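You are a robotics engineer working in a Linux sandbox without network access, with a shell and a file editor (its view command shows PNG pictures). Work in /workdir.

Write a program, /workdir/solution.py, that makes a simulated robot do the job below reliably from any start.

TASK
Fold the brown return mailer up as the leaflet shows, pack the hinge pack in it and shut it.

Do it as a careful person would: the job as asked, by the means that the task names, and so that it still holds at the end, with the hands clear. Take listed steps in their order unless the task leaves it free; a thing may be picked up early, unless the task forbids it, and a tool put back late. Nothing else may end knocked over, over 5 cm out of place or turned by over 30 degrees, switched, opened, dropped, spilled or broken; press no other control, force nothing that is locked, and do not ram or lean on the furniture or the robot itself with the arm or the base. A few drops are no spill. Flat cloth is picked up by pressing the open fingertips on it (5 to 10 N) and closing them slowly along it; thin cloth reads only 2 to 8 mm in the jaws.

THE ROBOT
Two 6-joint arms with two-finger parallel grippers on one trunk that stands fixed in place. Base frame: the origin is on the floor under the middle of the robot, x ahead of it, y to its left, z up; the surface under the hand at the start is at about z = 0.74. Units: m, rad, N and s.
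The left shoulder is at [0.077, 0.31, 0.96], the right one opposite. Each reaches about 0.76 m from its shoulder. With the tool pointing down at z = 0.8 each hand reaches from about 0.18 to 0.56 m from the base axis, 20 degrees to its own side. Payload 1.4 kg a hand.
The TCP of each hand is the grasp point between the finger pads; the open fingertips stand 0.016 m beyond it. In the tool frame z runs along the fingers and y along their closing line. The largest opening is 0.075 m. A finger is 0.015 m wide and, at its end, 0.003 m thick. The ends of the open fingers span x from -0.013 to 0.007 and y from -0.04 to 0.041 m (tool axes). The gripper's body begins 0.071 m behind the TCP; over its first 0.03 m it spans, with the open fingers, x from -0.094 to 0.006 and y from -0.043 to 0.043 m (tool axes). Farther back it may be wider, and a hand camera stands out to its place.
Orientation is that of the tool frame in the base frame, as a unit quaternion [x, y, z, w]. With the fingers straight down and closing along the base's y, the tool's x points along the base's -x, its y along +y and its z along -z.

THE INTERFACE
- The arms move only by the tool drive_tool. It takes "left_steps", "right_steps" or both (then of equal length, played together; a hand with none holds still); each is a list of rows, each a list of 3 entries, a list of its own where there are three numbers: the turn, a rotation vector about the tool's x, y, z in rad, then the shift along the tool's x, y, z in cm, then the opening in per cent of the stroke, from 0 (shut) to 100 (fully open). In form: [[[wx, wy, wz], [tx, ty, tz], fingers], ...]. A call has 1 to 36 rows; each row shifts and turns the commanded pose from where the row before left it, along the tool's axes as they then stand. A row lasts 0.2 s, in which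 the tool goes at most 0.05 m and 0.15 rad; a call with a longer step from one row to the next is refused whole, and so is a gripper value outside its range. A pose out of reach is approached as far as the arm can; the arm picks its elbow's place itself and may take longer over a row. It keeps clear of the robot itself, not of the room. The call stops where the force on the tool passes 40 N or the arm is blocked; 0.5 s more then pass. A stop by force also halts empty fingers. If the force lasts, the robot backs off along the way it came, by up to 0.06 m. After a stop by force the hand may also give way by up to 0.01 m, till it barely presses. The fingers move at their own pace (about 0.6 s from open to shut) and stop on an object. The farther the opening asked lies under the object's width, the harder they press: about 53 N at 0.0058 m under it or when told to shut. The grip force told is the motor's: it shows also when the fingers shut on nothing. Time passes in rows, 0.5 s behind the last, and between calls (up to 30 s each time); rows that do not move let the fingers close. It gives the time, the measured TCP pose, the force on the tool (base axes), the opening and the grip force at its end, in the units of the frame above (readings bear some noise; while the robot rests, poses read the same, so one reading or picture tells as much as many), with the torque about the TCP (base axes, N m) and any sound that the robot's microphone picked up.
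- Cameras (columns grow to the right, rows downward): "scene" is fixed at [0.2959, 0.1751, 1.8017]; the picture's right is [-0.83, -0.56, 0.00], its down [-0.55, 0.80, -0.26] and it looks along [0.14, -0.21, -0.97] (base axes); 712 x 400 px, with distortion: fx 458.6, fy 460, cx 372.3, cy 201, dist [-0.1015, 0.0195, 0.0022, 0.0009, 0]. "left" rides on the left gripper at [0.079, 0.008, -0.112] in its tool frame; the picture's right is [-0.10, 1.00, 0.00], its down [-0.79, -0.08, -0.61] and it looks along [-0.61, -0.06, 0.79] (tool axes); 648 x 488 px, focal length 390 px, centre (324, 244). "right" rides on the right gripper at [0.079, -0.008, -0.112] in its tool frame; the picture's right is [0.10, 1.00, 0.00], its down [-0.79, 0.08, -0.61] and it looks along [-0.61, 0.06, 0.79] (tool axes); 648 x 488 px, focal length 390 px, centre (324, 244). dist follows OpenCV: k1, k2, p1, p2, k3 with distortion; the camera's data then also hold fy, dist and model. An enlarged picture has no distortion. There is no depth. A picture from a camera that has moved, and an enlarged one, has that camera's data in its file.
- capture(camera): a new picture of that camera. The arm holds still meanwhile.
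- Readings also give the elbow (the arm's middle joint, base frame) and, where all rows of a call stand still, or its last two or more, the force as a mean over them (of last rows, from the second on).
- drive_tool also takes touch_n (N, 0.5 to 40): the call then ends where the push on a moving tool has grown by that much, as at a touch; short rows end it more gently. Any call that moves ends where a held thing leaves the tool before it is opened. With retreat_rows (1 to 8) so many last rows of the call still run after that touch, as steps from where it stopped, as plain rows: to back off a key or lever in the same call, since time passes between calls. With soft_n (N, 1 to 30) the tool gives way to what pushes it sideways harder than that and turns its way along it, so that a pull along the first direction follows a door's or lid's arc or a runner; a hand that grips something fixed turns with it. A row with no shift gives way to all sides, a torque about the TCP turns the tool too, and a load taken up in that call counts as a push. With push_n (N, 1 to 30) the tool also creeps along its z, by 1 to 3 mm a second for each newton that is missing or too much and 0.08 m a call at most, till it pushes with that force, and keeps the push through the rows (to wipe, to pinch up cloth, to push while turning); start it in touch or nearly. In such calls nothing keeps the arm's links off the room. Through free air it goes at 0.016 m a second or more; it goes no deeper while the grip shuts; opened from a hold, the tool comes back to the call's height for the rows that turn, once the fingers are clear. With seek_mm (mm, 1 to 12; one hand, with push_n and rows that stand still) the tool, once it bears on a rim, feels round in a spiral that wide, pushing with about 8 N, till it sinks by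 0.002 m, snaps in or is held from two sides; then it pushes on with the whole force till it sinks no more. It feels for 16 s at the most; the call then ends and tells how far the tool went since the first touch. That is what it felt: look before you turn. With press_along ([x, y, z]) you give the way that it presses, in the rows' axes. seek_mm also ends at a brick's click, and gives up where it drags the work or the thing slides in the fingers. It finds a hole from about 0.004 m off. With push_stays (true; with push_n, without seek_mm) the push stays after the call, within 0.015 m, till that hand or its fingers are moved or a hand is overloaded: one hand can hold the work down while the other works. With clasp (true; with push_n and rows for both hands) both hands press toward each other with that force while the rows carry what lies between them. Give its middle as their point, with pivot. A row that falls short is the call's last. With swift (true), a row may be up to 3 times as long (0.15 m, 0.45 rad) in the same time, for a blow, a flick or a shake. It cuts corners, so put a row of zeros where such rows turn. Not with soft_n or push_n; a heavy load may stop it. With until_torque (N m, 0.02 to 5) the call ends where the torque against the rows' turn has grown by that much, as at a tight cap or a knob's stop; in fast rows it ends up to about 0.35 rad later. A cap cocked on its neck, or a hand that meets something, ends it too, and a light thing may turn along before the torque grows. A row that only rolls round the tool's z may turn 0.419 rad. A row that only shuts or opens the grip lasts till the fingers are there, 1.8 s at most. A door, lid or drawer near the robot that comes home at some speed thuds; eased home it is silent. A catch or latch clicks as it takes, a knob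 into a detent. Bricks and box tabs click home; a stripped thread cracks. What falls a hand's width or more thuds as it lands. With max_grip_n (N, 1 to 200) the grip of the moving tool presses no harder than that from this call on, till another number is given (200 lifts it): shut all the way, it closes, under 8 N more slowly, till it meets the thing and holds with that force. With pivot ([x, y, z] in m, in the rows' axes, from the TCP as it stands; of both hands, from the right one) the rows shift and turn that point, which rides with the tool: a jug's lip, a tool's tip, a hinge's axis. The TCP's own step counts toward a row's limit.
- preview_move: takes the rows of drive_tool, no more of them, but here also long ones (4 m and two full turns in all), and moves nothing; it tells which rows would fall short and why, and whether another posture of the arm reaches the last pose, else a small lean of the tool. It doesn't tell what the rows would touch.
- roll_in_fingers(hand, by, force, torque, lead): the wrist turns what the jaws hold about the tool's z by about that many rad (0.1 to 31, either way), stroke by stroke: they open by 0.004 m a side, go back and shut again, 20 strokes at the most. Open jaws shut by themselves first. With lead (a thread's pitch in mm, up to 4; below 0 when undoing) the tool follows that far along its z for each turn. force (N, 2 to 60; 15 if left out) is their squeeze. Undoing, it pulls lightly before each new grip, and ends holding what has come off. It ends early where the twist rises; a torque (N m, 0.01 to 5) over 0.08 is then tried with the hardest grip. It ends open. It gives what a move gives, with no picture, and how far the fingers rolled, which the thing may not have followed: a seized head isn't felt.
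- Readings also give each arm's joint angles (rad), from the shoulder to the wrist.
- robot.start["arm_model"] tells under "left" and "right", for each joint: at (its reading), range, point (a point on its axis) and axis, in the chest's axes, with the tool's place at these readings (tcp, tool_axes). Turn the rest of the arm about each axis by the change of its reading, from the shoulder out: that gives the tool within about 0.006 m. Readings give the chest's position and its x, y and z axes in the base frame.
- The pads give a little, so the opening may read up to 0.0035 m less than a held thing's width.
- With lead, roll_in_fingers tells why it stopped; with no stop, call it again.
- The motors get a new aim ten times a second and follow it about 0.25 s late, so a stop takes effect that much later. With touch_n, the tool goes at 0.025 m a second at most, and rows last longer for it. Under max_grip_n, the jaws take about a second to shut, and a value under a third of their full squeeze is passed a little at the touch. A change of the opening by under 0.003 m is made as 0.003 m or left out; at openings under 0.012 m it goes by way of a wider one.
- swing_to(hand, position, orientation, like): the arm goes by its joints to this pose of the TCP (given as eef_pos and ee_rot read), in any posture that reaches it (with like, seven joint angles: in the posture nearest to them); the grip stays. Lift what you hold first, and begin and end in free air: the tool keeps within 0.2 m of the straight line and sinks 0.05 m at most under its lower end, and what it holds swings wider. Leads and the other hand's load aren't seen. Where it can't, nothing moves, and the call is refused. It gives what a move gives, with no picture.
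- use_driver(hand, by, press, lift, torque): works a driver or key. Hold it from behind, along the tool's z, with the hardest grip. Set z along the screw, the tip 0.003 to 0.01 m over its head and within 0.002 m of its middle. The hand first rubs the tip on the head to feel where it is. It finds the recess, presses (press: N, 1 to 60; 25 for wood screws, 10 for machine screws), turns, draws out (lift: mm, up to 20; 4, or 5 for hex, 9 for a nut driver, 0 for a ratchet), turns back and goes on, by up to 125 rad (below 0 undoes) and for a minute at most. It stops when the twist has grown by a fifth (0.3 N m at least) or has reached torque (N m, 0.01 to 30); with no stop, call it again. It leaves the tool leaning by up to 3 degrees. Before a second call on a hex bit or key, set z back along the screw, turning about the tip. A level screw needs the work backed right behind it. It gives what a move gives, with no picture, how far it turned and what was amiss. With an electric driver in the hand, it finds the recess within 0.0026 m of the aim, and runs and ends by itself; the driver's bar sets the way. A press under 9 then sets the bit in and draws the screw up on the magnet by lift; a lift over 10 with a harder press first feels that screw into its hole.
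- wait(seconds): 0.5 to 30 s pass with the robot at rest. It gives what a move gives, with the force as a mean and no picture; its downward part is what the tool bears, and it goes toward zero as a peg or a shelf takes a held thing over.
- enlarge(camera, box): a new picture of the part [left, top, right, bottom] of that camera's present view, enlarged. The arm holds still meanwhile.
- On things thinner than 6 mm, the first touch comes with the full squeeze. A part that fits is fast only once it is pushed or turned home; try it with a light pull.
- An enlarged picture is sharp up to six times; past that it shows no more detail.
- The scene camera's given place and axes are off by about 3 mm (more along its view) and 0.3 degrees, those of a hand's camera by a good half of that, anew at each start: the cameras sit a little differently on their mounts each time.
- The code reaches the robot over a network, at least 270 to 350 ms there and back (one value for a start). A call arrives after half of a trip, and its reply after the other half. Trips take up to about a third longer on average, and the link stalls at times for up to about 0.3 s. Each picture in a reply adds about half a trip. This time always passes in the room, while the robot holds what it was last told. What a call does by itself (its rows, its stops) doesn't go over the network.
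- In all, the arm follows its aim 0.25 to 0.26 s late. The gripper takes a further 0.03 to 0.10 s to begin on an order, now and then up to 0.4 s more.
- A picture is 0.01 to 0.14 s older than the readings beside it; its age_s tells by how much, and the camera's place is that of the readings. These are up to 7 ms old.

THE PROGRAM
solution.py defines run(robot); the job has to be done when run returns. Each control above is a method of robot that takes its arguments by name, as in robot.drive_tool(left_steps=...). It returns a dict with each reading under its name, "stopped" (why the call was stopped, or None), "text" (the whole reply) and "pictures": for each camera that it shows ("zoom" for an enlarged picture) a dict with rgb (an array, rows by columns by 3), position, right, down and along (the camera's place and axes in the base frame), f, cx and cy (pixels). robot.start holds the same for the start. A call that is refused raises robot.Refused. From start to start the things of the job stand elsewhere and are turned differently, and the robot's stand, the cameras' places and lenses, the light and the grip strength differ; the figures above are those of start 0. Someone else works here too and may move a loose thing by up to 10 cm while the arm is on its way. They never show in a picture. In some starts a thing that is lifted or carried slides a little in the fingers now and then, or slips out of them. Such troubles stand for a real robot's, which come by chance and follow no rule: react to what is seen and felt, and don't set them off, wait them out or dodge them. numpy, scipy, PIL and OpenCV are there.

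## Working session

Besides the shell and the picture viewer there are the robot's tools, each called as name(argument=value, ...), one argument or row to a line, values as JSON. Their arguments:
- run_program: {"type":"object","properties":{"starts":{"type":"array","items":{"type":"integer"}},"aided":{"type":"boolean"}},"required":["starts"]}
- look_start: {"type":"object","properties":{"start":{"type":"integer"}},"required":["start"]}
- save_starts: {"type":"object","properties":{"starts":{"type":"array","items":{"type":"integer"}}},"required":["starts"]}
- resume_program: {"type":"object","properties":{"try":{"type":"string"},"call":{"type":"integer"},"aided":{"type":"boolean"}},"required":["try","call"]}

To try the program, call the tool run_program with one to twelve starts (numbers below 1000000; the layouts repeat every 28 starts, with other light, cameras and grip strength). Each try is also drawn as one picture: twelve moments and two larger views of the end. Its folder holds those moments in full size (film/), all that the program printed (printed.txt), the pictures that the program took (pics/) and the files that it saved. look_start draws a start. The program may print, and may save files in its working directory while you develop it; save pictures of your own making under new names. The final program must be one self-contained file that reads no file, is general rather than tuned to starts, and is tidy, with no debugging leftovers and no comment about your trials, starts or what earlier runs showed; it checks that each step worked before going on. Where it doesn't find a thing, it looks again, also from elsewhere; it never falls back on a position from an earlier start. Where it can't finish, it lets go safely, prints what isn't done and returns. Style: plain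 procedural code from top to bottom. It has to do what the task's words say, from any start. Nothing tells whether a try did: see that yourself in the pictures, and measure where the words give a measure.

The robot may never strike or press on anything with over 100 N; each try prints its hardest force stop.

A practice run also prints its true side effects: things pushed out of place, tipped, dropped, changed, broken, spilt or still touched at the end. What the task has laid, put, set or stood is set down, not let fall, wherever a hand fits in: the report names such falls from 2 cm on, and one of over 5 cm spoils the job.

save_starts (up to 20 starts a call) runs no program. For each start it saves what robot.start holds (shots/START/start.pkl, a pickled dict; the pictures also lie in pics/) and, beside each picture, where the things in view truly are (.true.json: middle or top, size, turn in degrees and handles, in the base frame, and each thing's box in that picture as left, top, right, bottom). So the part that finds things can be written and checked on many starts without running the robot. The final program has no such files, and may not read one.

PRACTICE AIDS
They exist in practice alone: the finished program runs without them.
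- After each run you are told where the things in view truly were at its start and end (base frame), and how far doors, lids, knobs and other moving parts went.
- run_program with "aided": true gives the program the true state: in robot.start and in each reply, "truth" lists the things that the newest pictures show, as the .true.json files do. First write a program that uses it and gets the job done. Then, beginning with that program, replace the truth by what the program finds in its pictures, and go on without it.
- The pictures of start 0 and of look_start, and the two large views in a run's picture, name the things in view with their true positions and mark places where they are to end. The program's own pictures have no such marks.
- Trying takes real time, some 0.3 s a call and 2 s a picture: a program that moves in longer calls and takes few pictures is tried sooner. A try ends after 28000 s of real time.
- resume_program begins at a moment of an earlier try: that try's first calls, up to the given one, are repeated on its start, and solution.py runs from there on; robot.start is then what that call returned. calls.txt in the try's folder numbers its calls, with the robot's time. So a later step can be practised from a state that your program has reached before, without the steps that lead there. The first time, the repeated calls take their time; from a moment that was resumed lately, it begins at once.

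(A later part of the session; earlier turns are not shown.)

run_program(
  starts=[76,77,78,81,82,83],
  aided=true,
)

```text
start 76: the program ran to its end; ended at 1195 s after 617 calls; force stops 0; side effects: none; picture: runs/087_start76/film.png
truly, at the start (base frame, m): brown return mailer middle [0.475, -0.012, 0.741], turned -76.0 degrees; hinge pack middle [0.638, 0.252, 0.753], turned -93.0 degrees; brown return mailer inside top [0.479, -0.011, 0.743], turned -76.0 degrees; brown return mailer front wall middle [0.397, -0.031, 0.741], turned to 0.0 degrees (shut 90.0, open 0.0); brown return mailer right front ear middle [0.426, -0.141, 0.741], turned to -0.0 degrees (shut 90.0, open 0.0); brown return mailer left front ear middle [0.371, 0.079, 0.741], turned to -0.0 degrees (shut 90.0, open 0.0); brown return mailer right outer wall middle [0.504, -0.128, 0.741], turned to -0.0 degrees (shut 90.0, open 0.0); brown return mailer right wall top middle [0.511, -0.157, 0.741], turned to 0.0 degrees (shut 90.0, open 0.0); brown return mailer right inner wall middle [0.518, -0.185, 0.741], turned to 0.0 degrees (shut 90.0, open 0.0); brown return mailer left outer wall middle [0.446, 0.105, 0.741], turned to -0.0 degrees (shut 90.0, open 0.0); brown return mailer left wall top middle [0.439, 0.134, 0.741], turned to 0.0 degrees (shut 90.0, open 0.0); brown return mailer back wall middle [0.553, 0.008, 0.741], turned to -0.0 degrees (shut 90.0, open 0.0); brown return mailer right back ear middle [0.579, -0.102, 0.741], turned to 0.0 degrees (shut 90.0, open 0.0); brown return mailer left inner wall middle [0.432, 0.162, 0.741], turned to 0.0 degrees (shut 90.0, open 0.0); brown return mailer left back ear middle [0.525, 0.118, 0.741],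 turned to 0.0 degrees (shut 90.0, open 0.0); brown return mailer lid middle [0.63, 0.027, 0.741], turned to -0.0 degrees (shut 90.0, open 0.0)
truly, at the end (base frame, m): brown return mailer middle [0.424, -0.003, 0.741], turned -150.0 degrees; hinge pack middle [0.437, -0.025, 0.756], turned -150.0 degrees; brown return mailer inside top [0.426, -0.006, 0.743], turned -150.0 degrees; brown return mailer right wall top middle [0.346, -0.048, 0.795], turned to 80.5 degrees (shut 90.0, open 0.0); brown return mailer right outer wall middle [0.343, -0.05, 0.768], turned to 89.5 degrees (shut 90.0, open 0.0); brown return mailer right inner wall middle [0.349, -0.046, 0.77], turned to 98.6 degrees (shut 90.0, open 0.0); brown return mailer right lid wing middle [0.353, -0.044, 0.773], turned to 88.8 degrees (shut 90.0, open 0.0); brown return mailer front wall middle [0.397, 0.044, 0.768], turned to 89.2 degrees (shut 90.0, open 0.0); brown return mailer tuck flap middle [0.398, 0.042, 0.767], turned to 88.3 degrees (shut 90.0, open 0.0); brown return mailer back wall middle [0.451, -0.049, 0.768], turned to 91.3 degrees (shut 90.0, open 0.0); brown return mailer left wall top middle [0.502, 0.043, 0.795], turned to 82.3 degrees (shut 90.0, open 0.0); brown return mailer left lid wing middle [0.495, 0.038, 0.773], turned to 88.8 degrees (shut 90.0, open 0.0); brown return mailer left inner wall middle [0.499, 0.041, 0.769], turned to 96.8 degrees (shut 90.0, open 0.0); brown return mailer left outer wall middle [0.505, 0.044, 0.768], turned to 89.5 degrees (shut 90.0, open 0.0); brown return mailer lid middle [0.424, -0.003, 0.792], turned to 91.2 degrees (shut 90.0, open 0.0)
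truly, parts that move: brown return mailer front wall turns from 90 (shut) to 0 (open) degrees: 0 at the start, 0 to 114.2 on the way, 89.2 at the end; brown return mailer right front ear turns from 90 (shut) to 0 (open) degrees: -0 at the start, -0 to 163 on the way, 89.5 at the end; brown return mailer left front ear turns from 90 (shut) to 0 (open) degrees: -0 at the start, -0 to 169.4 on the way, 89.5 at the end; brown return mailer right outer wall turns from 90 (shut) to 0 (open) degrees: -0 at the start, -0 to 90.5 on the way, 89.5 at the end; brown return mailer right wall top turns from 90 (shut) to 0 (open) degrees: 0 at the start, -0.1 to 99.4 on the way, 80.5 at the end; brown return mailer right inner wall turns from 90 (shut) to 0 (open) degrees: 0 at the start, 0 to 109 on the way, 98.6 at the end; brown return mailer left outer wall turns from 90 (shut) to 0 (open) degrees: -0 at the start, -0.1 to 90.6 on the way, 89.5 at the end; brown return mailer left wall top turns from 90 (shut) to 0 (open) degrees: 0 at the start, -0.1 to 98.2 on the way, 82.3 at the end
TROUBLE 7 the wing doesn't stay bent
DONE

start 77: the program ran to its end; ended at 1094 s after 559 calls; force stops 0; side effects: none; picture: runs/087_start77/film.png
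truly, at the start (base frame, m): brown return mailer middle [0.377, -0.15, 0.741], turned -116.0 degrees; hinge pack middle [0.577, 0.069, 0.753], turned -89.0 degrees; brown return mailer inside top [0.38, -0.152, 0.743], turned -116.0 degrees; brown return mailer right outer wall middle [0.325, -0.259, 0.741], turned to -0.0 degrees (shut 90.0, open 0.0); brown return mailer right wall top middle [0.312, -0.286, 0.741], turned to 0.0 degrees (shut 90.0, open 0.0); brown return mailer right front ear middle [0.256, -0.219, 0.741], turned to -0.0 degrees (shut 90.0, open 0.0); brown return mailer right inner wall middle [0.299, -0.312, 0.741], turned to 0.0 degrees (shut 90.0, open 0.0); brown return mailer right back ear middle [0.399, -0.287, 0.741], turned to 0.0 degrees (shut 90.0, open 0.0); brown return mailer front wall middle [0.304, -0.116, 0.741], turned to 0.0 degrees (shut 90.0, open 0.0); brown return mailer back wall middle [0.449, -0.185, 0.741], turned to -0.0 degrees (shut 90.0, open 0.0); brown return mailer right lid wing middle [0.478, -0.311, 0.741], turned to 0.0 degrees (shut 90.0, open 0.0); brown return mailer lid middle [0.52, -0.219, 0.741], turned to -0.0 degrees (shut 90.0, open 0.0); brown return mailer left outer wall middle [0.428, -0.042, 0.741], turned to -0.0 degrees (shut 90.0, open 0.0); brown return mailer left front ear middle [0.354, -0.014, 0.741], turned to -0.0 degrees (shut 90.0, open 0.0); brown return mailer left back ear middle [0.497, -0.082, 0.741], turned to 0.0 degrees (shut 90.0, open 0.0); brown return mailer left wall top middle [0.441, -0.015, 0.741], turned to 0.0 degrees (shut 90.0, open 0.0)
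truly, at the end (base frame, m): brown return mailer middle [0.44, -0.003, 0.741], turned -149.0 degrees; hinge pack middle [0.456, -0.023, 0.756], turned -148.0 degrees; brown return mailer inside top [0.442, -0.006, 0.743], turned -149.0 degrees; brown return mailer right wall top middle [0.363, -0.05, 0.795], turned to 81.3 degrees (shut 90.0, open 0.0); brown return mailer right outer wall middle [0.36, -0.051, 0.768], turned to 89.5 degrees (shut 90.0, open 0.0); brown return mailer right inner wall middle [0.366, -0.048, 0.77], turned to 97.8 degrees (shut 90.0, open 0.0); brown return mailer right lid wing middle [0.37, -0.046, 0.773], turned to 88.8 degrees (shut 90.0, open 0.0); brown return mailer front wall middle [0.412, 0.044, 0.768], turned to 89.1 degrees (shut 90.0, open 0.0); brown return mailer tuck flap middle [0.413, 0.041, 0.767], turned to 88.3 degrees (shut 90.0, open 0.0); brown return mailer back wall middle [0.468, -0.048, 0.768], turned to 91.3 degrees (shut 90.0, open 0.0); brown return mailer lid middle [0.44, -0.003, 0.792], turned to 91.2 degrees (shut 90.0, open 0.0); brown return mailer left wall top middle [0.517, 0.044, 0.795], turned to 80.3 degrees (shut 90.0, open 0.0)
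truly, parts that move: brown return mailer right outer wall turns from 90 (shut) to 0 (open) degrees: -0 at the start, -0 to 90.5 on the way, 89.5 at the end; brown return mailer right wall top turns from 90 (shut) to 0 (open) degrees: 0 at the start, 0 to 99.2 on the way, 81.3 at the end; brown return mailer right front ear turns from 90 (shut) to 0 (open) degrees: -0 at the start, -0 to 166.4 on the way, 89.5 at the end; brown return mailer right inner wall turns from 90 (shut) to 0 (open) degrees: 0 at the start, 0 to 109.1 on the way, 97.8 at the end; brown return mailer right back ear turns from 90 (shut) to 0 (open) degrees: 0 at the start, -16.7 to 159.6 on the way, 89.5 at the end; brown return mailer front wall turns from 90 (shut) to 0 (open) degrees: 0 at the start, 0 to 114.8 on the way, 89.1 at the end; brown return mailer back wall turns from 90 (shut) to 0 (open) degrees: -0 at the start, -0 to 143.7 on the way, 91.3 at the end; brown return mailer right lid wing turns from 90 (shut) to 0 (open) degrees: 0 at the start, -1.5 to 141.9 on the way, 88.8 at the end
DONE

start 78: the program ran to its end; ended at 1143 s after 576 calls; force stops 0; side effects: none; picture: runs/087_start78/film.png
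truly, at the start (base frame, m): brown return mailer middle [0.415, -0.092, 0.741], turned -93.0 degrees; hinge pack middle [0.617, 0.188, 0.753], turned -88.0 degrees; brown return mailer inside top [0.419, -0.092, 0.743], turned -93.0 degrees; brown return mailer front wall middle [0.335, -0.088, 0.741], turned to 0.0 degrees (shut 90.0, open 0.0); brown return mailer right front ear middle [0.33, -0.201, 0.741], turned to -0.0 degrees (shut 90.0, open 0.0); brown return mailer right outer wall middle [0.409, -0.212, 0.741], turned to -0.0 degrees (shut 90.0, open 0.0); brown return mailer left front ear middle [0.341, 0.025, 0.741], turned to -0.0 degrees (shut 90.0, open 0.0); brown return mailer right wall top middle [0.407, -0.242, 0.741], turned to 0.0 degrees (shut 90.0, open 0.0); brown return mailer right inner wall middle [0.406, -0.271, 0.741], turned to 0.0 degrees (shut 90.0, open 0.0); brown return mailer left outer wall middle [0.421, 0.028, 0.741], turned to -0.0 degrees (shut 90.0, open 0.0); brown return mailer back wall middle [0.495, -0.096, 0.741], turned to -0.0 degrees (shut 90.0, open 0.0); brown return mailer right back ear middle [0.488, -0.21, 0.741], turned to 0.0 degrees (shut 90.0, open 0.0); brown return mailer left wall top middle [0.422, 0.057, 0.741], turned to 0.0 degrees (shut 90.0, open 0.0); brown return mailer left back ear middle [0.5, 0.017, 0.741], turned to 0.0 degrees (shut 90.0, open 0.0); brown return mailer left inner wall middle [0.424, 0.087, 0.741], turned to 0.0 degrees (shut 90.0, open 0.0); brown return mailer lid middle [0.574, -0.1, 0.741], turned to -0.0 degrees (shut 90.0, open 0.0)
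truly, at the end (base frame, m): brown return mailer middle [0.415, -0.005, 0.741], turned -151.0 degrees; hinge pack middle [0.424, -0.029, 0.756], turned -151.0 degrees; brown return mailer inside top [0.417, -0.008, 0.743], turned -151.0 degrees; brown return mailer right wall top middle [0.336, -0.048, 0.795], turned to 84.4 degrees (shut 90.0, open 0.0); brown return mailer right outer wall middle [0.333, -0.05, 0.768], turned to 89.5 degrees (shut 90.0, open 0.0); brown return mailer right inner wall middle [0.339, -0.047, 0.769], turned to 94.8 degrees (shut 90.0, open 0.0); brown return mailer right lid wing middle [0.343, -0.045, 0.773], turned to 88.8 degrees (shut 90.0, open 0.0); brown return mailer front wall middle [0.388, 0.043, 0.768], turned to 89.1 degrees (shut 90.0, open 0.0); brown return mailer tuck flap middle [0.39, 0.04, 0.767], turned to 88.4 degrees (shut 90.0, open 0.0); brown return mailer back wall middle [0.44, -0.051, 0.768], turned to 91.3 degrees (shut 90.0, open 0.0); brown return mailer left wall top middle [0.493, 0.039, 0.795], turned to 82.9 degrees (shut 90.0, open 0.0); brown return mailer lid middle [0.415, -0.005, 0.792], turned to 91.2 degrees (shut 90.0, open 0.0); brown return mailer left lid wing middle [0.487, 0.035, 0.773], turned to 88.8 degrees (shut 90.0, open 0.0); brown return mailer left inner wall middle [0.49, 0.037, 0.769], turned to 96.3 degrees (shut 90.0, open 0.0); brown return mailer left outer wall middle [0.496, 0.041, 0.768], turned to 89.5 degrees (shut 90.0, open 0.0)
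truly, parts that move: brown return mailer front wall turns from 90 (shut) to 0 (open) degrees: 0 at the start, 0 to 113.9 on the way, 89.1 at the end; brown return mailer right front ear turns from 90 (shut) to 0 (open) degrees: -0 at the start, -0.1 to 162.2 on the way, 89.5 at the end; brown return mailer right outer wall turns from 90 (shut) to 0 (open) degrees: -0 at the start, -0 to 90.6 on the way, 89.5 at the end; brown return mailer left front ear turns from 90 (shut) to 0 (open) degrees: -0 at the start, -0 to 171.4 on the way, 89.5 at the end; brown return mailer right wall top turns from 90 (shut) to 0 (open) degrees: 0 at the start, 0 to 99.3 on the way, 84.4 at the end; brown return mailer right inner wall turns from 90 (shut) to 0 (open) degrees: 0 at the start, 0 to 106.8 on the way, 94.8 at the end; brown return mailer left outer wall turns from 90 (shut) to 0 (open) degrees: -0 at the start, -0.1 to 90.6 on the way, 89.5 at the end; brown return mailer back wall turns from 90 (shut) to 0 (open) degrees: -0 at the start, -0 to 145.5 on the way, 91.3 at the end
DONE

start 81: the program ran to its end; ended at 1199 s after 596 calls; force stops 0; side effects: none; picture: runs/087_start81/film.png
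truly, at the start (base frame, m): brown return mailer middle [0.463, -0.245, 0.741], turned -78.0 degrees; hinge pack middle [0.691, 0.018, 0.753], turned -89.0 degrees; brown return mailer inside top [0.467, -0.244, 0.743], turned -78.0 degrees; brown return mailer right front ear middle [0.409, -0.372, 0.741], turned to -0.0 degrees (shut 90.0, open 0.0); brown return mailer front wall middle [0.384, -0.261, 0.741], turned to 0.0 degrees (shut 90.0, open 0.0); brown return mailer right outer wall middle [0.487, -0.362, 0.741], turned to -0.0 degrees (shut 90.0, open 0.0); brown return mailer right wall top middle [0.494, -0.392, 0.741], turned to 0.0 degrees (shut 90.0, open 0.0); brown return mailer right inner wall middle [0.499, -0.42, 0.741], turned to 0.0 degrees (shut 90.0, open 0.0); brown return mailer left front ear middle [0.362, -0.15, 0.741], turned to -0.0 degrees (shut 90.0, open 0.0); brown return mailer left inner wall middle [0.426, -0.069, 0.741], turned to 0.0 degrees (shut 90.0, open 0.0); brown return mailer right back ear middle [0.564, -0.34, 0.741], turned to 0.0 degrees (shut 90.0, open 0.0); brown return mailer back wall middle [0.542, -0.228, 0.741], turned to -0.0 degrees (shut 90.0, open 0.0); brown return mailer left outer wall middle [0.439, -0.127, 0.741], turned to -0.0 degrees (shut 90.0, open 0.0); brown return mailer left wall top middle [0.432, -0.098, 0.741], turned to 0.0 degrees (shut 90.0, open 0.0); brown return mailer left back ear middle [0.517, -0.118, 0.741], turned to 0.0 degrees (shut 90.0, open 0.0); brown return mailer right lid wing middle [0.641, -0.311, 0.741], turned to 0.0 degrees (shut 90.0, open 0.0)
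truly, at the end (base frame, m): brown return mailer middle [0.435, 0.008, 0.741], turned -148.0 degrees; hinge pack middle [0.441, -0.018, 0.756], turned -148.0 degrees; brown return mailer inside top [0.437, 0.004, 0.743], turned -148.0 degrees; brown return mailer right wall top middle [0.358, -0.04, 0.795], turned to 79.1 degrees (shut 90.0, open 0.0); brown return mailer right outer wall middle [0.355, -0.042, 0.768], turned to 89.6 degrees (shut 90.0, open 0.0); brown return mailer right inner wall middle [0.361, -0.038, 0.77], turned to 100.0 degrees (shut 90.0, open 0.0); brown return mailer right lid wing middle [0.365, -0.036, 0.773], turned to 88.8 degrees (shut 90.0, open 0.0); brown return mailer front wall middle [0.406, 0.054, 0.768], turned to 89.2 degrees (shut 90.0, open 0.0); brown return mailer tuck flap middle [0.407, 0.051, 0.767], turned to 88.2 degrees (shut 90.0, open 0.0); brown return mailer back wall middle [0.463, -0.037, 0.768], turned to 91.3 degrees (shut 90.0, open 0.0); brown return mailer left wall top middle [0.511, 0.056, 0.795], turned to 80.8 degrees (shut 90.0, open 0.0); brown return mailer left lid wing middle [0.504, 0.051, 0.773], turned to 88.8 degrees (shut 90.0, open 0.0); brown return mailer left inner wall middle [0.508, 0.054, 0.77], turned to 98.3 degrees (shut 90.0, open 0.0); brown return mailer lid middle [0.435, 0.007, 0.792], turned to 91.3 degrees (shut 90.0, open 0.0); brown return mailer left outer wall middle [0.514, 0.058, 0.768], turned to 89.5 degrees (shut 90.0, open 0.0)
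truly, parts that move: brown return mailer right front ear turns from 90 (shut) to 0 (open) degrees: -0 at the start, -0 to 168.3 on the way, 89.5 at the end; brown return mailer front wall turns from 90 (shut) to 0 (open) degrees: 0 at the start, 0 to 114.7 on the way, 89.2 at the end; brown return mailer right outer wall turns from 90 (shut) to 0 (open) degrees: -0 at the start, -0.2 to 90.6 on the way, 89.6 at the end; brown return mailer right wall top turns from 90 (shut) to 0 (open) degrees: 0 at the start, -0.1 to 99.3 on the way, 79.1 at the end; brown return mailer right inner wall turns from 90 (shut) to 0 (open) degrees: 0 at the start, 0 to 105 on the way, 100 at the end; brown return mailer left front ear turns from 90 (shut) to 0 (open) degrees: -0 at the start, -0.7 to 160.9 on the way, 89.5 at the end; brown return mailer left inner wall turns from 90 (shut) to 0 (open) degrees: 0 at the start, 0 to 107.5 on the way, 98.3 at the end; brown return mailer right back ear turns from 90 (shut) to 0 (open) degrees: 0 at the start, -22.4 to 156.8 on the way, 89.5 at the end
DONE

start 82: the program ran to its end; ended at 1160 s after 585 calls; force stops 0; side effects: none; picture: runs/087_start82/film.png
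truly, at the start (base frame, m): brown return mailer middle [0.449, -0.122, 0.742], turned -86.0 degrees; hinge pack middle [0.575, 0.064, 0.753], turned -89.0 degrees; brown return mailer inside top [0.453, -0.122, 0.743], turned -86.0 degrees; brown return mailer front wall middle [0.369, -0.128, 0.742], turned to 0.0 degrees (shut 90.0, open 0.0); brown return mailer right front ear middle [0.378, -0.241, 0.742], turned to -0.0 degrees (shut 90.0, open 0.0); brown return mailer right outer wall middle [0.457, -0.242, 0.742], turned to -0.0 degrees (shut 90.0, open 0.0); brown return mailer right wall top middle [0.459, -0.272, 0.742], turned to 0.0 degrees (shut 90.0, open 0.0); brown return mailer right inner wall middle [0.461, -0.301, 0.742], turned to 0.0 degrees (shut 90.0, open 0.0); brown return mailer left front ear middle [0.363, -0.014, 0.742], turned to -0.0 degrees (shut 90.0, open 0.0); brown return mailer back wall middle [0.53, -0.117, 0.742], turned to -0.0 degrees (shut 90.0, open 0.0); brown return mailer right back ear middle [0.536, -0.23, 0.742], turned to -0.0 degrees (shut 90.0, open 0.0); brown return mailer left outer wall middle [0.441, -0.002, 0.742], turned to -0.0 degrees (shut 90.0, open 0.0); brown return mailer left wall top middle [0.439, 0.027, 0.742], turned to 0.0 degrees (shut 90.0, open 0.0); brown return mailer left inner wall middle [0.437, 0.057, 0.742], turned to 0.0 degrees (shut 90.0, open 0.0); brown return mailer left back ear middle [0.521, -0.004, 0.742], turned to 0.0 degrees (shut 90.0, open 0.0); brown return mailer lid middle [0.608, -0.112, 0.742], turned to -0.0 degrees (shut 90.0, open 0.0)
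truly, at the end (base frame, m): brown return mailer middle [0.433, -0.005, 0.741], turned -149.0 degrees; hinge pack middle [0.448, -0.026, 0.756], turned -149.0 degrees; brown return mailer inside top [0.435, -0.008, 0.743], turned -149.0 degrees; brown return mailer right wall top middle [0.356, -0.051, 0.795], turned to 80.5 degrees (shut 90.0, open 0.0); brown return mailer right outer wall middle [0.353, -0.053, 0.768], turned to 89.5 degrees (shut 90.0, open 0.0); brown return mailer right inner wall middle [0.359, -0.049, 0.77], turned to 98.6 degrees (shut 90.0, open 0.0); brown return mailer right lid wing middle [0.363, -0.047, 0.773], turned to 88.8 degrees (shut 90.0, open 0.0); brown return mailer front wall middle [0.406, 0.042, 0.768], turned to 89.1 degrees (shut 90.0, open 0.0); brown return mailer tuck flap middle [0.407, 0.039, 0.767], turned to 88.4 degrees (shut 90.0, open 0.0); brown return mailer back wall middle [0.461, -0.051, 0.768], turned to 91.4 degrees (shut 90.0, open 0.0); brown return mailer lid middle [0.433, -0.005, 0.792], turned to 91.1 degrees (shut 90.0, open 0.0); brown return mailer left wall top middle [0.511, 0.041, 0.795], turned to 81.3 degrees (shut 90.0, open 0.0)
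truly, parts that move: brown return mailer front wall turns from 90 (shut) to 0 (open) degrees: 0 at the start, -0.1 to 114.6 on the way, 89.1 at the end; brown return mailer right front ear turns from 90 (shut) to 0 (open) degrees: -0 at the start, -0 to 165.1 on the way, 89.5 at the end; brown return mailer right outer wall turns from 90 (shut) to 0 (open) degrees: -0 at the start, -0 to 90.6 on the way, 89.5 at the end; brown return mailer right wall top turns from 90 (shut) to 0 (open) degrees: 0 at the start, 0 to 99.3 on the way, 80.5 at the end; brown return mailer right inner wall turns from 90 (shut) to 0 (open) degrees: 0 at the start, 0 to 109.3 on the way, 98.6 at the end; brown return mailer left front ear turns from 90 (shut) to 0 (open) degrees: -0 at the start, -0 to 165.3 on the way, 89.5 at the end; brown return mailer back wall turns from 90 (shut) to 0 (open) degrees: -0 at the start, -0 to 144.4 on the way, 91.4 at the end; brown return mailer right back ear turns from 90 (shut) to 0 (open) degrees: -0 at the start, -18.6 to 158.8 on the way, 89.5 at the end
DONE

start 83: the program ran to its end; ended at 1199 s after 596 calls; force stops 0; side effects: none; picture: runs/087_start83/film.png
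truly, at the start (base frame, m): brown return mailer middle [0.438, -0.102, 0.741], turned -58.0 degrees; hinge pack middle [0.611, 0.147, 0.753], turned -87.0 degrees; brown return mailer inside top [0.442, -0.1, 0.743], turned -58.0 degrees; brown return mailer front wall middle [0.37, -0.145, 0.741], turned to 0.0 degrees (shut 90.0, open 0.0); brown return mailer left front ear middle [0.311, -0.048, 0.741], turned to -0.0 degrees (shut 90.0, open 0.0); brown return mailer right front ear middle [0.431, -0.241, 0.741], turned to -0.0 degrees (shut 90.0, open 0.0); brown return mailer left outer wall middle [0.375, 0.0, 0.741], turned to -0.0 degrees (shut 90.0, open 0.0); brown return mailer left wall top middle [0.36, 0.025, 0.741], turned to 0.0 degrees (shut 90.0, open 0.0); brown return mailer right outer wall middle [0.501, -0.204, 0.741], turned to -0.0 degrees (shut 90.0, open 0.0); brown return mailer left inner wall middle [0.344, 0.05, 0.741], turned to 0.0 degrees (shut 90.0, open 0.0); brown return mailer right wall top middle [0.517, -0.23, 0.741], turned to 0.0 degrees (shut 90.0, open 0.0); brown return mailer back wall middle [0.507, -0.06, 0.741], turned to -0.0 degrees (shut 90.0, open 0.0); brown return mailer left back ear middle [0.446, 0.036, 0.741], turned to 0.0 degrees (shut 90.0, open 0.0); brown return mailer right inner wall middle [0.533, -0.255, 0.741], turned to 0.0 degrees (shut 90.0, open 0.0); brown return mailer right back ear middle [0.565, -0.157, 0.741], turned to 0.0 degrees (shut 90.0, open 0.0); brown return mailer lid middle [0.574, -0.019, 0.741], turned to -0.0 degrees (shut 90.0, open 0.0)
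truly, at the end (base frame, m): brown return mailer middle [0.437, -0.007, 0.741], turned -150.0 degrees; hinge pack middle [0.448, -0.031, 0.756], turned -150.0 degrees; brown return mailer inside top [0.439, -0.011, 0.743], turned -150.0 degrees; brown return mailer right wall top middle [0.359, -0.053, 0.795], turned to 81.8 degrees (shut 90.0, open 0.0); brown return mailer right outer wall middle [0.357, -0.055, 0.768], turned to 89.5 degrees (shut 90.0, open 0.0); brown return mailer right inner wall middle [0.363, -0.051, 0.769], turned to 97.4 degrees (shut 90.0, open 0.0); brown return mailer right lid wing middle [0.366, -0.049, 0.773], turned to 88.8 degrees (shut 90.0, open 0.0); brown return mailer front wall middle [0.41, 0.039, 0.768], turned to 89.2 degrees (shut 90.0, open 0.0); brown return mailer tuck flap middle [0.411, 0.037, 0.767], turned to 88.3 degrees (shut 90.0, open 0.0); brown return mailer back wall middle [0.464, -0.053, 0.768], turned to 91.3 degrees (shut 90.0, open 0.0); brown return mailer lid middle [0.437, -0.008, 0.792], turned to 91.2 degrees (shut 90.0, open 0.0); brown return mailer left wall top middle [0.515, 0.038, 0.795], turned to 81.3 degrees (shut 90.0, open 0.0)
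truly, parts that move: brown return mailer front wall turns from 90 (shut) to 0 (open) degrees: 0 at the start, 0 to 114.4 on the way, 89.2 at the end; brown return mailer left front ear turns from 90 (shut) to 0 (open) degrees: -0 at the start, -0 to 165.8 on the way, 89.5 at the end; brown return mailer right front ear turns from 90 (shut) to 0 (open) degrees: -0 at the start, -0 to 165.2 on the way, 89.5 at the end; brown return mailer left outer wall turns from 90 (shut) to 0 (open) degrees: -0 at the start, -0 to 90.6 on the way, 89.5 at the end; brown return mailer left wall top turns from 90 (shut) to 0 (open) degrees: 0 at the start, 0 to 97.3 on the way, 81.3 at the end; brown return mailer right outer wall turns from 90 (shut) to 0 (open) degrees: -0 at the start, -0 to 90.5 on the way, 89.5 at the end; brown return mailer left inner wall turns from 90 (shut) to 0 (open) degrees: 0 at the start, 0 to 108.1 on the way, 97.8 at the end; brown return mailer right wall top turns from 90 (shut) to 0 (open) degrees: 0 at the start, -0.1 to 99.4 on the way, 81.8 at the end
DONE
```

```bash
cd /workdir; w/T "087*" 170; sed -n '/^def wing_pose/,/^def lid_axes/p' w/src/f_lid.py
```

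```text
# 087_start76 0@0 1@38 2@133 3@199 4@296 5@378 6@418 7@456 8@534 9@559 
[283] trace<roll_side l(-78 -7 16) f(1 3 -4) c0 g25 r(56 -59 24) f(-3 1 -13) c1 g2 B=86 F=89 |421 -12 742 y-93 t0 !! stopped in row 1 (left hand): the held thing left the
[365] trace<roll_side l(-97 -8 15) f(0 2 -12) c1 g8 r(79 -7 14) f(-2 4 -3) c1 g24 B=88 F=89 |420 -10 742 y-93 t0 !! stopped in row 1 (right hand): the held thing left the
T: the wing doesn't stay bent @ fold_wing
== DONE
# 087_start77 0@0 1@39 2@113 3@180 4@277 5@370 6@400 7@438 8@480 9@502 
== DONE
# 087_start78 0@0 1@39 2@117 3@187 4@282 5@376 6@414 7@453 8@491 9@518 
[74] slide_blank<make_ready r(15 -95 1) f(3 10 -3) c0 g0  |374 -177 742 y-179 t0 !! row 4 (right hand): the force on the tool changed by as much as was asked
== DONE
# 087_start81 0@0 1@38 2@152 3@217 4@311 5@400 6@438 7@476 8@516 9@539 
== DONE
# 087_start82 0@0 1@39 2@133 3@199 4@290 5@381 6@421 7@463 8@503 9@528 
== DONE
# 087_start83 0@0 1@40 2@134 3@224 4@321 5@410 6@438 7@476 8@514 9@537 
[397] trace<roll_side l(-96 -6 15) f(0 2 -12) c2 g9 r(78 -6 15) f(-3 4 -3) c0 g24 F=90 |416 -4 741 y-91 t0 !! stopped in row 1 (right hand): the held thing left the tool
== DONE
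def wing_pose(box, hand, angle):
    """The shut fingers against the wing's outer face, and the force that bends it."""
    out, ey = outward(box, hand), box.axes[:, 1]
    along, way = out * cos(angle) - ey * sin(angle), -out * sin(angle) - ey * cos(angle)
    lean = 52 * out + np.interp(angle, (0, 90, 165), (0, -15, -40)) * ey
    P = spot(box, 0, 55.5, 120) + 0.082 * out + 0.033 * along - 0.006 * way
    return P, finned(leaning(lean), -out), 0, way * crease_moment(0.085, angle) / 0.033


def fold_wing(bot, hand):
    box = bring_to(bot, SIDE_STAND, "lid")
    holder, out, wing = OTHER[hand], outward(box, hand), hand + " wing"
    take_flap(bot, box, holder, 0.03)
    P, R, _ = flap_grip(box, holder, 0.03)
    move(bot, holder, [goal(bot, holder, P, R, force=-10 * UP)], step=0.01)
    P, R = wing_pose(box, hand, 0)[:2]
    come_to(bot, hand, P + 0.018 * box.axes[:, 1], R, 0, 0.07 * out)
    held = (*bot.aim[holder], None)
    trace(bot, {hand: [wing_pose(box, hand, angle) for angle in (*range(0, 150, 10), 150, 150)]}, steady=holder)
    wait(bot, 6)
    drive(bot, {holder: [held], hand: [goal(bot, hand, *wing_pose(box, hand, angle)[:2]) for angle in (135, 115, 95, 70)]}, step=0.015)
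    move(bot, hand, [shifted(bot, hand, 0.06 * out + 0.02 * UP)])
    check_card(bot, holder)
    box.angles[wing] = 72
    park(bot, hand)
    let_go(bot, holder)
    if look(bot, "lid", wing, views=hand_views(bot, hand, spot(box, 0, 40, 120) + 0.08 * out, 1, 0.24)).angles[wing] < 66:
        raise Trouble("the wing doesn't stay bent")


def crease_flap(bot):
    """Twists the flap over while the box rocks back on its rear edge, which adds to what the wrist can turn.

    Then it bows the lid forward by the flap, so that the lid's crease gives when it is shut.
    """
    box = bring_to(bot, LID_STAND, "lid")
    (ex, ey, _), edge = box.axes.T, spot(box, 0, 55.5)

    def twisted(flap, tilt, load):
        P, R, hinge = flap_grip(box, "right", 0.008, flap)
        Q, moment = turn(-ex, tilt), crease_moment(0.156, flap)
        force = -6 * UP + ey * (moment + 0.1 - 6 * 0.159 * sin(tilt)) / (0.159 * cos(tilt))
        return goal(bot, "right", edge + Q @ (hinge - edge), Q @ R, None, force * load, ex * moment * load, TIP + R.T @ (hinge - P))

    def bowed(lid, flap, down):
        P, R, _ = flap_grip(box, "right", 0.008, flap)
        root, Q = spot(box, 0, 55, 54.5), turn(ex, lid)
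        return goal(bot, "right", root + Q @ (P - root), Q @ R, None, -UP * down)

    take_flap(bot, box, "right", 0.008)
    move(bot, "right", [twisted(*angles, 1) for angles in ((15, 0), (35, 3), (55, 8), (78, 16), (96, 25), (110, 33), (118, 40))],
         step=0.012, swing=0.1)
    wait(bot, 4)
    move(bot, "right", [twisted(*angles, 0.3) for angles in ((100, 30), (82, 18), (68, 6), (62, 0))], step=0.012, swing=0.1)
    check_card(bot, "right")
    move(bot, "right", [bowed(*state) for state in ((0, 60, 8), (12, 58, 8), (24, 50, 8), (36, 41, 7), (46, 33, 6))], step=0.01, swing=0.1)
    wait(bot, 4)
    move(bot, "right", [bowed(*state) for state in ((34, 44, 2), (22, 55, 0))], step=0.01, swing=0.1)
    check_card(bot, "right")
    box.angles.update(lid=20, flap=55)
    let_go(bot, "right", 0.05 * lid_way(box, 75))


def lid_axes(box, lean):
```

```bash
cd /workdir; w/S 087_start76 456 534 's/ P[0-9]+,[^ ]*//' | grep -E 'SEEN|STRAY|TROUBLE|wait|weak|park' | cut -c1-170; grep -hE 'SEEN.*wing=' runs/08[4-7]*/log.txt | sed -E 's/.*lid=(-?[0-9]+) (left|right) wing=([0-9]+).*/\2 \3/' | sort | uniq -c | tr '\n' ';'
```

```text
  SEEN at 420 -0 y-90 err 2.3 0.0 y-0.4 sh0.91 n279 lid=3 right wing=85 // RLW=84 
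  SEEN at 420 -1 y-90 err 2.0 -0.4 y-0.2 sh0.92 n165 lid=2 // RLW=84 
  STRAY (4 4 5 5 4 4 3 13 11 8 13 12 12 15 12 12 4)
[486] park l(-399 -129 177) f(-3 3 3) c6 g0 r(33 55 181) f(0 -2 -11) c10 g2 LLW=35 RLW=84 |419 -4 742 y-90
[490] park r(398 -129 180) f(0 -3 -1) c7 g27 LLW=35 RLW=84 |419 -4 y-90
[494] park l(-401 -127 179) f(-1 3 1) c4 g0 LLW=35 RLW=84 |419 -4 y-90
  SEEN at 421 -2 y-90 err 3.1 -1.1 y0.1 sh1.03 n303 lid=2 left wing=37 // LLW=35 RLW=84 
== TROUBLE fold the left wing : the wing doesn't stay bent @ fold_wing
  SEEN at 419 -1 y-90 err 1.0 -0.6 y-0.3 sh0.98 n129 lid=0 // LLW=35 RLW=84 
  STRAY (2 7 6 4 4 4 3 3 5 5 7 9 10 14 13 10 4)
[524] park l(-401 -129 176) f(-0 2 3) c2 g0 r(32 57 179) f(1 -1 -10) c10 g2 LLW=84 RLW=84 |419 -4 742 y-91
[528] park r(398 -128 179) f(1 1 1) c4 g27 LLW=84 RLW=84 |419 -4 y-91
[532] park l(-400 -124 180) f(-2 -3 -1) c3 g0 LLW=84 RLW=84 |419 -4 y-91
  SEEN at 419 -1 y-90 err 1.9 -0.6 y0.8 sh1.00 n274 lid=0 left wing=66 // LLW=84 RLW=84 
      1 left 37;      2 left 66;      1 left 71;      1 left 73;      1 left 74;      1 left 80;      1 left 81;      2 left 82;      1 left 89;      2 left 90;      1 right 83;      4 right 84;      6 right 85;      1 right 86;
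```

```bash
cd /workdir; w/S 087_start76 462 486 's/ P[0-9]+,[^ ]*//; s/ RLW=84//; s/\|4.*//' | cut -c1-130; echo; w/S 087_start76 510 520 's/ P[0-9]+,[^ ]*//; s/ RLW=84//; s/\|4.*//' | cut -c1-130; grep -hE 'SEEN.*wing=' runs/08[4-7]*/log.txt | sed -E 's/.*(left|right) wing=([0-9]+) \/\/(.*)/\1 \2\3/' | grep left | tr '\n' ';'
```

```text
[462] pinch r(30 55 184) f(1 -2 0) c2 g2 
[463] fold_wing r(32 54 181) f(-1 4 -9) c9 g2 
[464] come_to l(-118 79 116) f(3 -8 -0) c6 g0 r(32 54 181) f(-0 1 -10) c9 g2 
[465] trace l(-115 80 119) f(3 -10 0) c3 g0 r(32 54 181) f(-0 1 -10) c8 g2 
[466] trace l(-112 61 123) f(1 -4 0) c7 g0 r(32 54 181) f(-0 1 -10) c9 g2 
[467] trace l(-113 56 123) f(1 -7 -1) c7 g0 r(32 54 181) f(-0 4 -9) c10 g2 LLW=8 
[468] trace l(-113 52 123) f(1 -8 -1) c6 g0 r(32 51 181) f(-0 4 -10) c11 g2 LLW=10 
[469] trace l(-112 49 123) f(1 -9 -1) c6 g0 r(31 50 181) f(0 1 -11) c12 g2 LLW=16 Flap=-3 
[470] trace l(-109 41 123) f(1 -6 -1) c7 g0 r(33 51 181) f(-0 -1 -12) c11 g2 LLW=31 Flap=-3 
[471] trace l(-105 34 122) f(2 -7 -1) c7 g0 r(32 50 181) f(-0 -3 -13) c11 g2 LLW=45 Flap=-3 
[472] trace l(-104 28 117) f(2 -5 1) c5 g0 r(33 52 181) f(-1 2 -11) c10 g2 LLW=56 
[473] trace l(-97 16 113) f(2 -4 1) c4 g0 r(31 59 181) f(-1 3 -10) c12 g2 LLW=77 Flap=5 
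[474] trace l(-85 19 125) f(1 -4 -0) c3 g0 r(32 62 181) f(-0 0 -10) c10 g2 LLW=37 Flap=6 
[475] trace l(-84 27 126) f(1 -3 1) c4 g0 r(33 61 181) f(-0 -1 -10) c11 g2 LLW=37 Flap=6 
[476] trace l(-79 31 128) f(-0 -6 0) c7 g0 r(32 57 181) f(0 -5 -11) c10 g2 LLW=37 
[477] trace l(-77 31 128) f(1 -3 0) c4 g0 r(32 55 181) f(0 -3 -10) c13 g2 LLW=37 
[478] trace l(-72 33 128) f(2 -2 0) c2 g0 r(32 54 181) f(1 -3 -10) c9 g2 LLW=37 
[479] trace l(-68 37 131) f(2 2 -2) c2 g0 r(32 55 181) f(0 -2 -10) c9 g2 LLW=37 
[480] trace l(-65 39 126) f(1 1 -3) c2 g0 r(32 55 181) f(0 -0 -9) c9 g2 LLW=37 
[481] trace l(-64 43 123) f(2 1 -1) c4 g0 r(32 55 181) f(0 1 -9) c8 g2 LLW=37 
[482] trace l(-59 36 119) f(0 1 0) c4 g0 r(32 55 181) f(0 2 -8) c10 g2 LLW=37 
  STRAY (4 4 5 5 4 4 3 13 11 8 13 12 12 15 12 12 4)
[483] fold_wing l(-57 35 119) f(-0 1 -1) c1 g0 r(32 54 181) f(1 -1 -9) c8 g2 LLW=37 
[484] fold_wing l(-99 25 120) f(-0 8 0) c3 g0 r(33 55 181) f(-0 -2 -11) c10 g2 LLW=36 
[485] fold_wing l(-155 24 139) f(-4 3 2) c5 g0 r(33 55 181) f(0 -2 -11) c10 g2 LLW=35 
[486] park l(-399 -129 177) f(-3 3 3) c6 g0 r(33 55 181) f(0 -2 -11) c10 g2 LLW=35 

[510] trace l(-102 31 123) f(2 -7 -1) c3 g0 r(31 54 179) f(-1 2 -9) c9 g2 LLW=61 
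[511] trace l(-98 28 122) f(3 -5 -0) c4 g0 r(31 53 179) f(-1 2 -9) c9 g2 LLW=70 
[512] trace l(-93 28 122) f(3 -7 -0) c5 g0 r(31 53 179) f(-0 2 -9) c8 g2 LLW=79 
[513] trace l(-86 25 123) f(3 1 1) c3 g0 r(32 54 179) f(-1 2 -9) c9 g2 LLW=93 
[514] trace l(-79 26 125) f(2 0 0) c3 g0 r(32 54 179) f(-1 2 -9) c10 g2 LLW=106 
[515] trace l(-74 28 127) f(1 -0 -1) c4 g0 r(32 54 179) f(-1 3 -8) c9 g2 LLW=116 
[516] trace l(-72 31 127) f(3 -1 -2) c2 g0 r(32 54 179) f(-1 3 -8) c9 g2 LLW=122 
[517] trace l(-67 36 131) f(3 3 -2) c3 g0 r(31 54 179) f(-1 2 -9) c9 g2 LLW=136 
[518] trace l(-64 40 127) f(2 0 -2) c4 g0 r(31 57 179) f(-1 3 -8) c9 g2 LLW=141 
[519] trace l(-63 41 121) f(1 -0 -1) c5 g0 r(31 58 179) f(0 -0 -8) c9 g2 LLW=143 
[520] trace l(-59 37 120) f(0 1 0) c4 g0 r(32 57 179) f(1 -5 -10) c9 g2 LLW=142 
  STRAY (2 7 6 4 4 4 3 3 5 5 7 9 10 14 13 10 4)
left 81 LBE=90 LFE=90 LIW=101 LLW=85 LOW=90 LWT=78 RBE=90 RFE=90 RIW=100 RLW=84 ROW=90 RWT=79 ;left 82 LBE=90 LFE=90 LIW=98 LLW=85 LOW=90 LWT=82 RBE=90 RFE=90 RIW=101 RLW=84 ROW=90 RWT=78 ;left 80 LBE=90 LFE=90 LIW=100 LLW=84 LOW=90 LWT=79 RBE=90 RFE=90 RIW=99 RLW=84 ROW=90 RWT=80 ;left 73 LBE=90 LFE=90 LIW=98 LLW=84 LOW=90 LWT=81 RBE=90 RFE=90 RIW=101 RLW=84 ROW=90 RWT=78 ;left 71 F=90 LBE=90 LFE=90 LIW=98 LLW=84 LOW=90 LWT=81 RBE=90 RFE=90 RIW=100 RLW=83 ROW=90 RWT=79 ;left 66 LBE=90 LFE=90 LIW=99 LLW=85 LOW=90 LWT=80 RBE=90 RFE=90 RIW=99 RLW=84 ROW=90 RWT=80 ;left 37 F=90 LBE=90 LFE=90 LIW=97 LLW=35 LOW=90 LWT=82 RBE=90 RFE=90 RIW=99 RLW=84 ROW=90 RWT=80 ;left 66 F=90 LBE=90 LFE=90 LIW=97 LLW=84 LOW=90 LWT=82 RBE=90 RFE=90 RIW=99 RLW=84 ROW=90 RWT=80 ;left 89 F=90 LBE=90 LFE=90 LIW=99 LLW=84 LOW=90 LWT=80 RFE=90 RIW=98 RLW=84 ROW=90 RWT=81 ;left 74 LBE=90 LFE=90 LIW=96 LLW=84 LOW=90 LWT=83 RBE=90 RFE=90 RIW=95 RLW=84 ROW=90 RWT=84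 ;left 90 F=90 LBE=90 LFE=90 LIW=98 LLW=85 LOW=90 LWT=81 RBE=90 RIW=100 RLW=84 ROW=90 RWT=79 ;left 82 LBE=90 LFE=90 LIW=98 LLW=85 LOW=90 LWT=81 RBE=90 RFE=90 RIW=99 RLW=83 ROW=90 RWT=80 ;left 90 F=90 LBE=90 LFE=90 LIW=98 LLW=86 LOW=90 LWT=81 RBE=90 RFE=90 RIW=98 RLW=83 ROW=90 RWT=82 ;
```

```bash
cd /workdir; grep -l "STEP 0" runs/0[6-8]*/log.txt | wc -l; grep -hE "left the tool|thud|slid|slip" runs/0[6-8]*/log.txt | sed -E 's/^\[[0-9]+\] ([a-z_<]+) .*!!/\1/; s/row [0-9]+//; s/; the commanded.*//' | cut -c1-130 | sort | uniq -c | sort -rn | head -20; grep -h "== TROUBLE" runs/0[78]*/log.txt | sed -E 's/@.*//' | sort | uniq -c | sort -rn | head -30
```

```text
43
     10 [77] look<slide_blank enlarge scene
     10 [76] discover<slide_blank enlarge scene
      9 trace<roll_side stopped in  (right hand): the held thing left the tool
      9 [85] look<slide_blank enlarge scene
      9 [84] discover<slide_blank enlarge scene
      9 [78] look<slide_blank enlarge scene
      9 [70] look<slide_blank enlarge scene
      9 [69] look<slide_blank enlarge scene
      8 [77] discover<slide_blank enlarge scene
      7 [86] discover<slide_blank enlarge scene
      7 [69] discover<slide_blank enlarge scene
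      7 [68] discover<slide_blank enlarge scene
      6 [87] look<slide_blank enlarge scene
      6 [68] look<slide_blank enlarge scene
      6 [61] look<slide_blank enlarge scene
      6 [59] look<slide_blank enlarge scene
      5 [96] look<slide_blank enlarge scene
      5 [95] discover<slide_blank enlarge scene
      5 [93] look<slide_blank enlarge scene
      5 [92] discover<slide_blank enlarge scene
     14 == TROUBLE raise the front and the back wall : the mailer doesn't look as it should 
     10 == TROUBLE shut the lid : the lid doesn't stay shut 
      7 == TROUBLE fold the left wing : the card isn't in the jaws 
      6 == TROUBLE fold the right wing : the box doesn't come to its place 
      6 == TROUBLE fold the left ears and side wall : a move was cut short 
      5 == TROUBLE pack the hinge pack : a move was cut short 
      5 == TROUBLE lay the blank ready : the blank doesn't come to its place 
      4 == TROUBLE pack the hinge pack : the hinge pack lies out of reach 
      4 == TROUBLE pack the hinge pack : the box doesn't come to its place 
      4 == TROUBLE fold the right ears and side wall : the side wall's tabs don't click 
      4 == TROUBLE fold the right ears and side wall : the card isn't in the jaws 
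      3 == TROUBLE fold the left ears and side wall : the mailer doesn't look as it should 
      2 == TROUBLE raise the front and the back wall : a move was cut short 
      2 == TROUBLE lay the blank ready : the hinge pack isn't in the jaws 
      2 == TROUBLE fold the left wing : the wing doesn't stay bent 
      2 == TROUBLE fold the left ears and side wall : the side wall's tabs don't click 
      1 == TROUBLE shut the lid : the mailer doesn't look as it should 
      1 == TROUBLE shut the lid : the left hand can't reach [ 0.45 -0.05  0.97] 
      1 == TROUBLE shut the lid : a move was cut short 
      1 == TROUBLE fold the left ears and side wall : the card isn't in the jaws 
```

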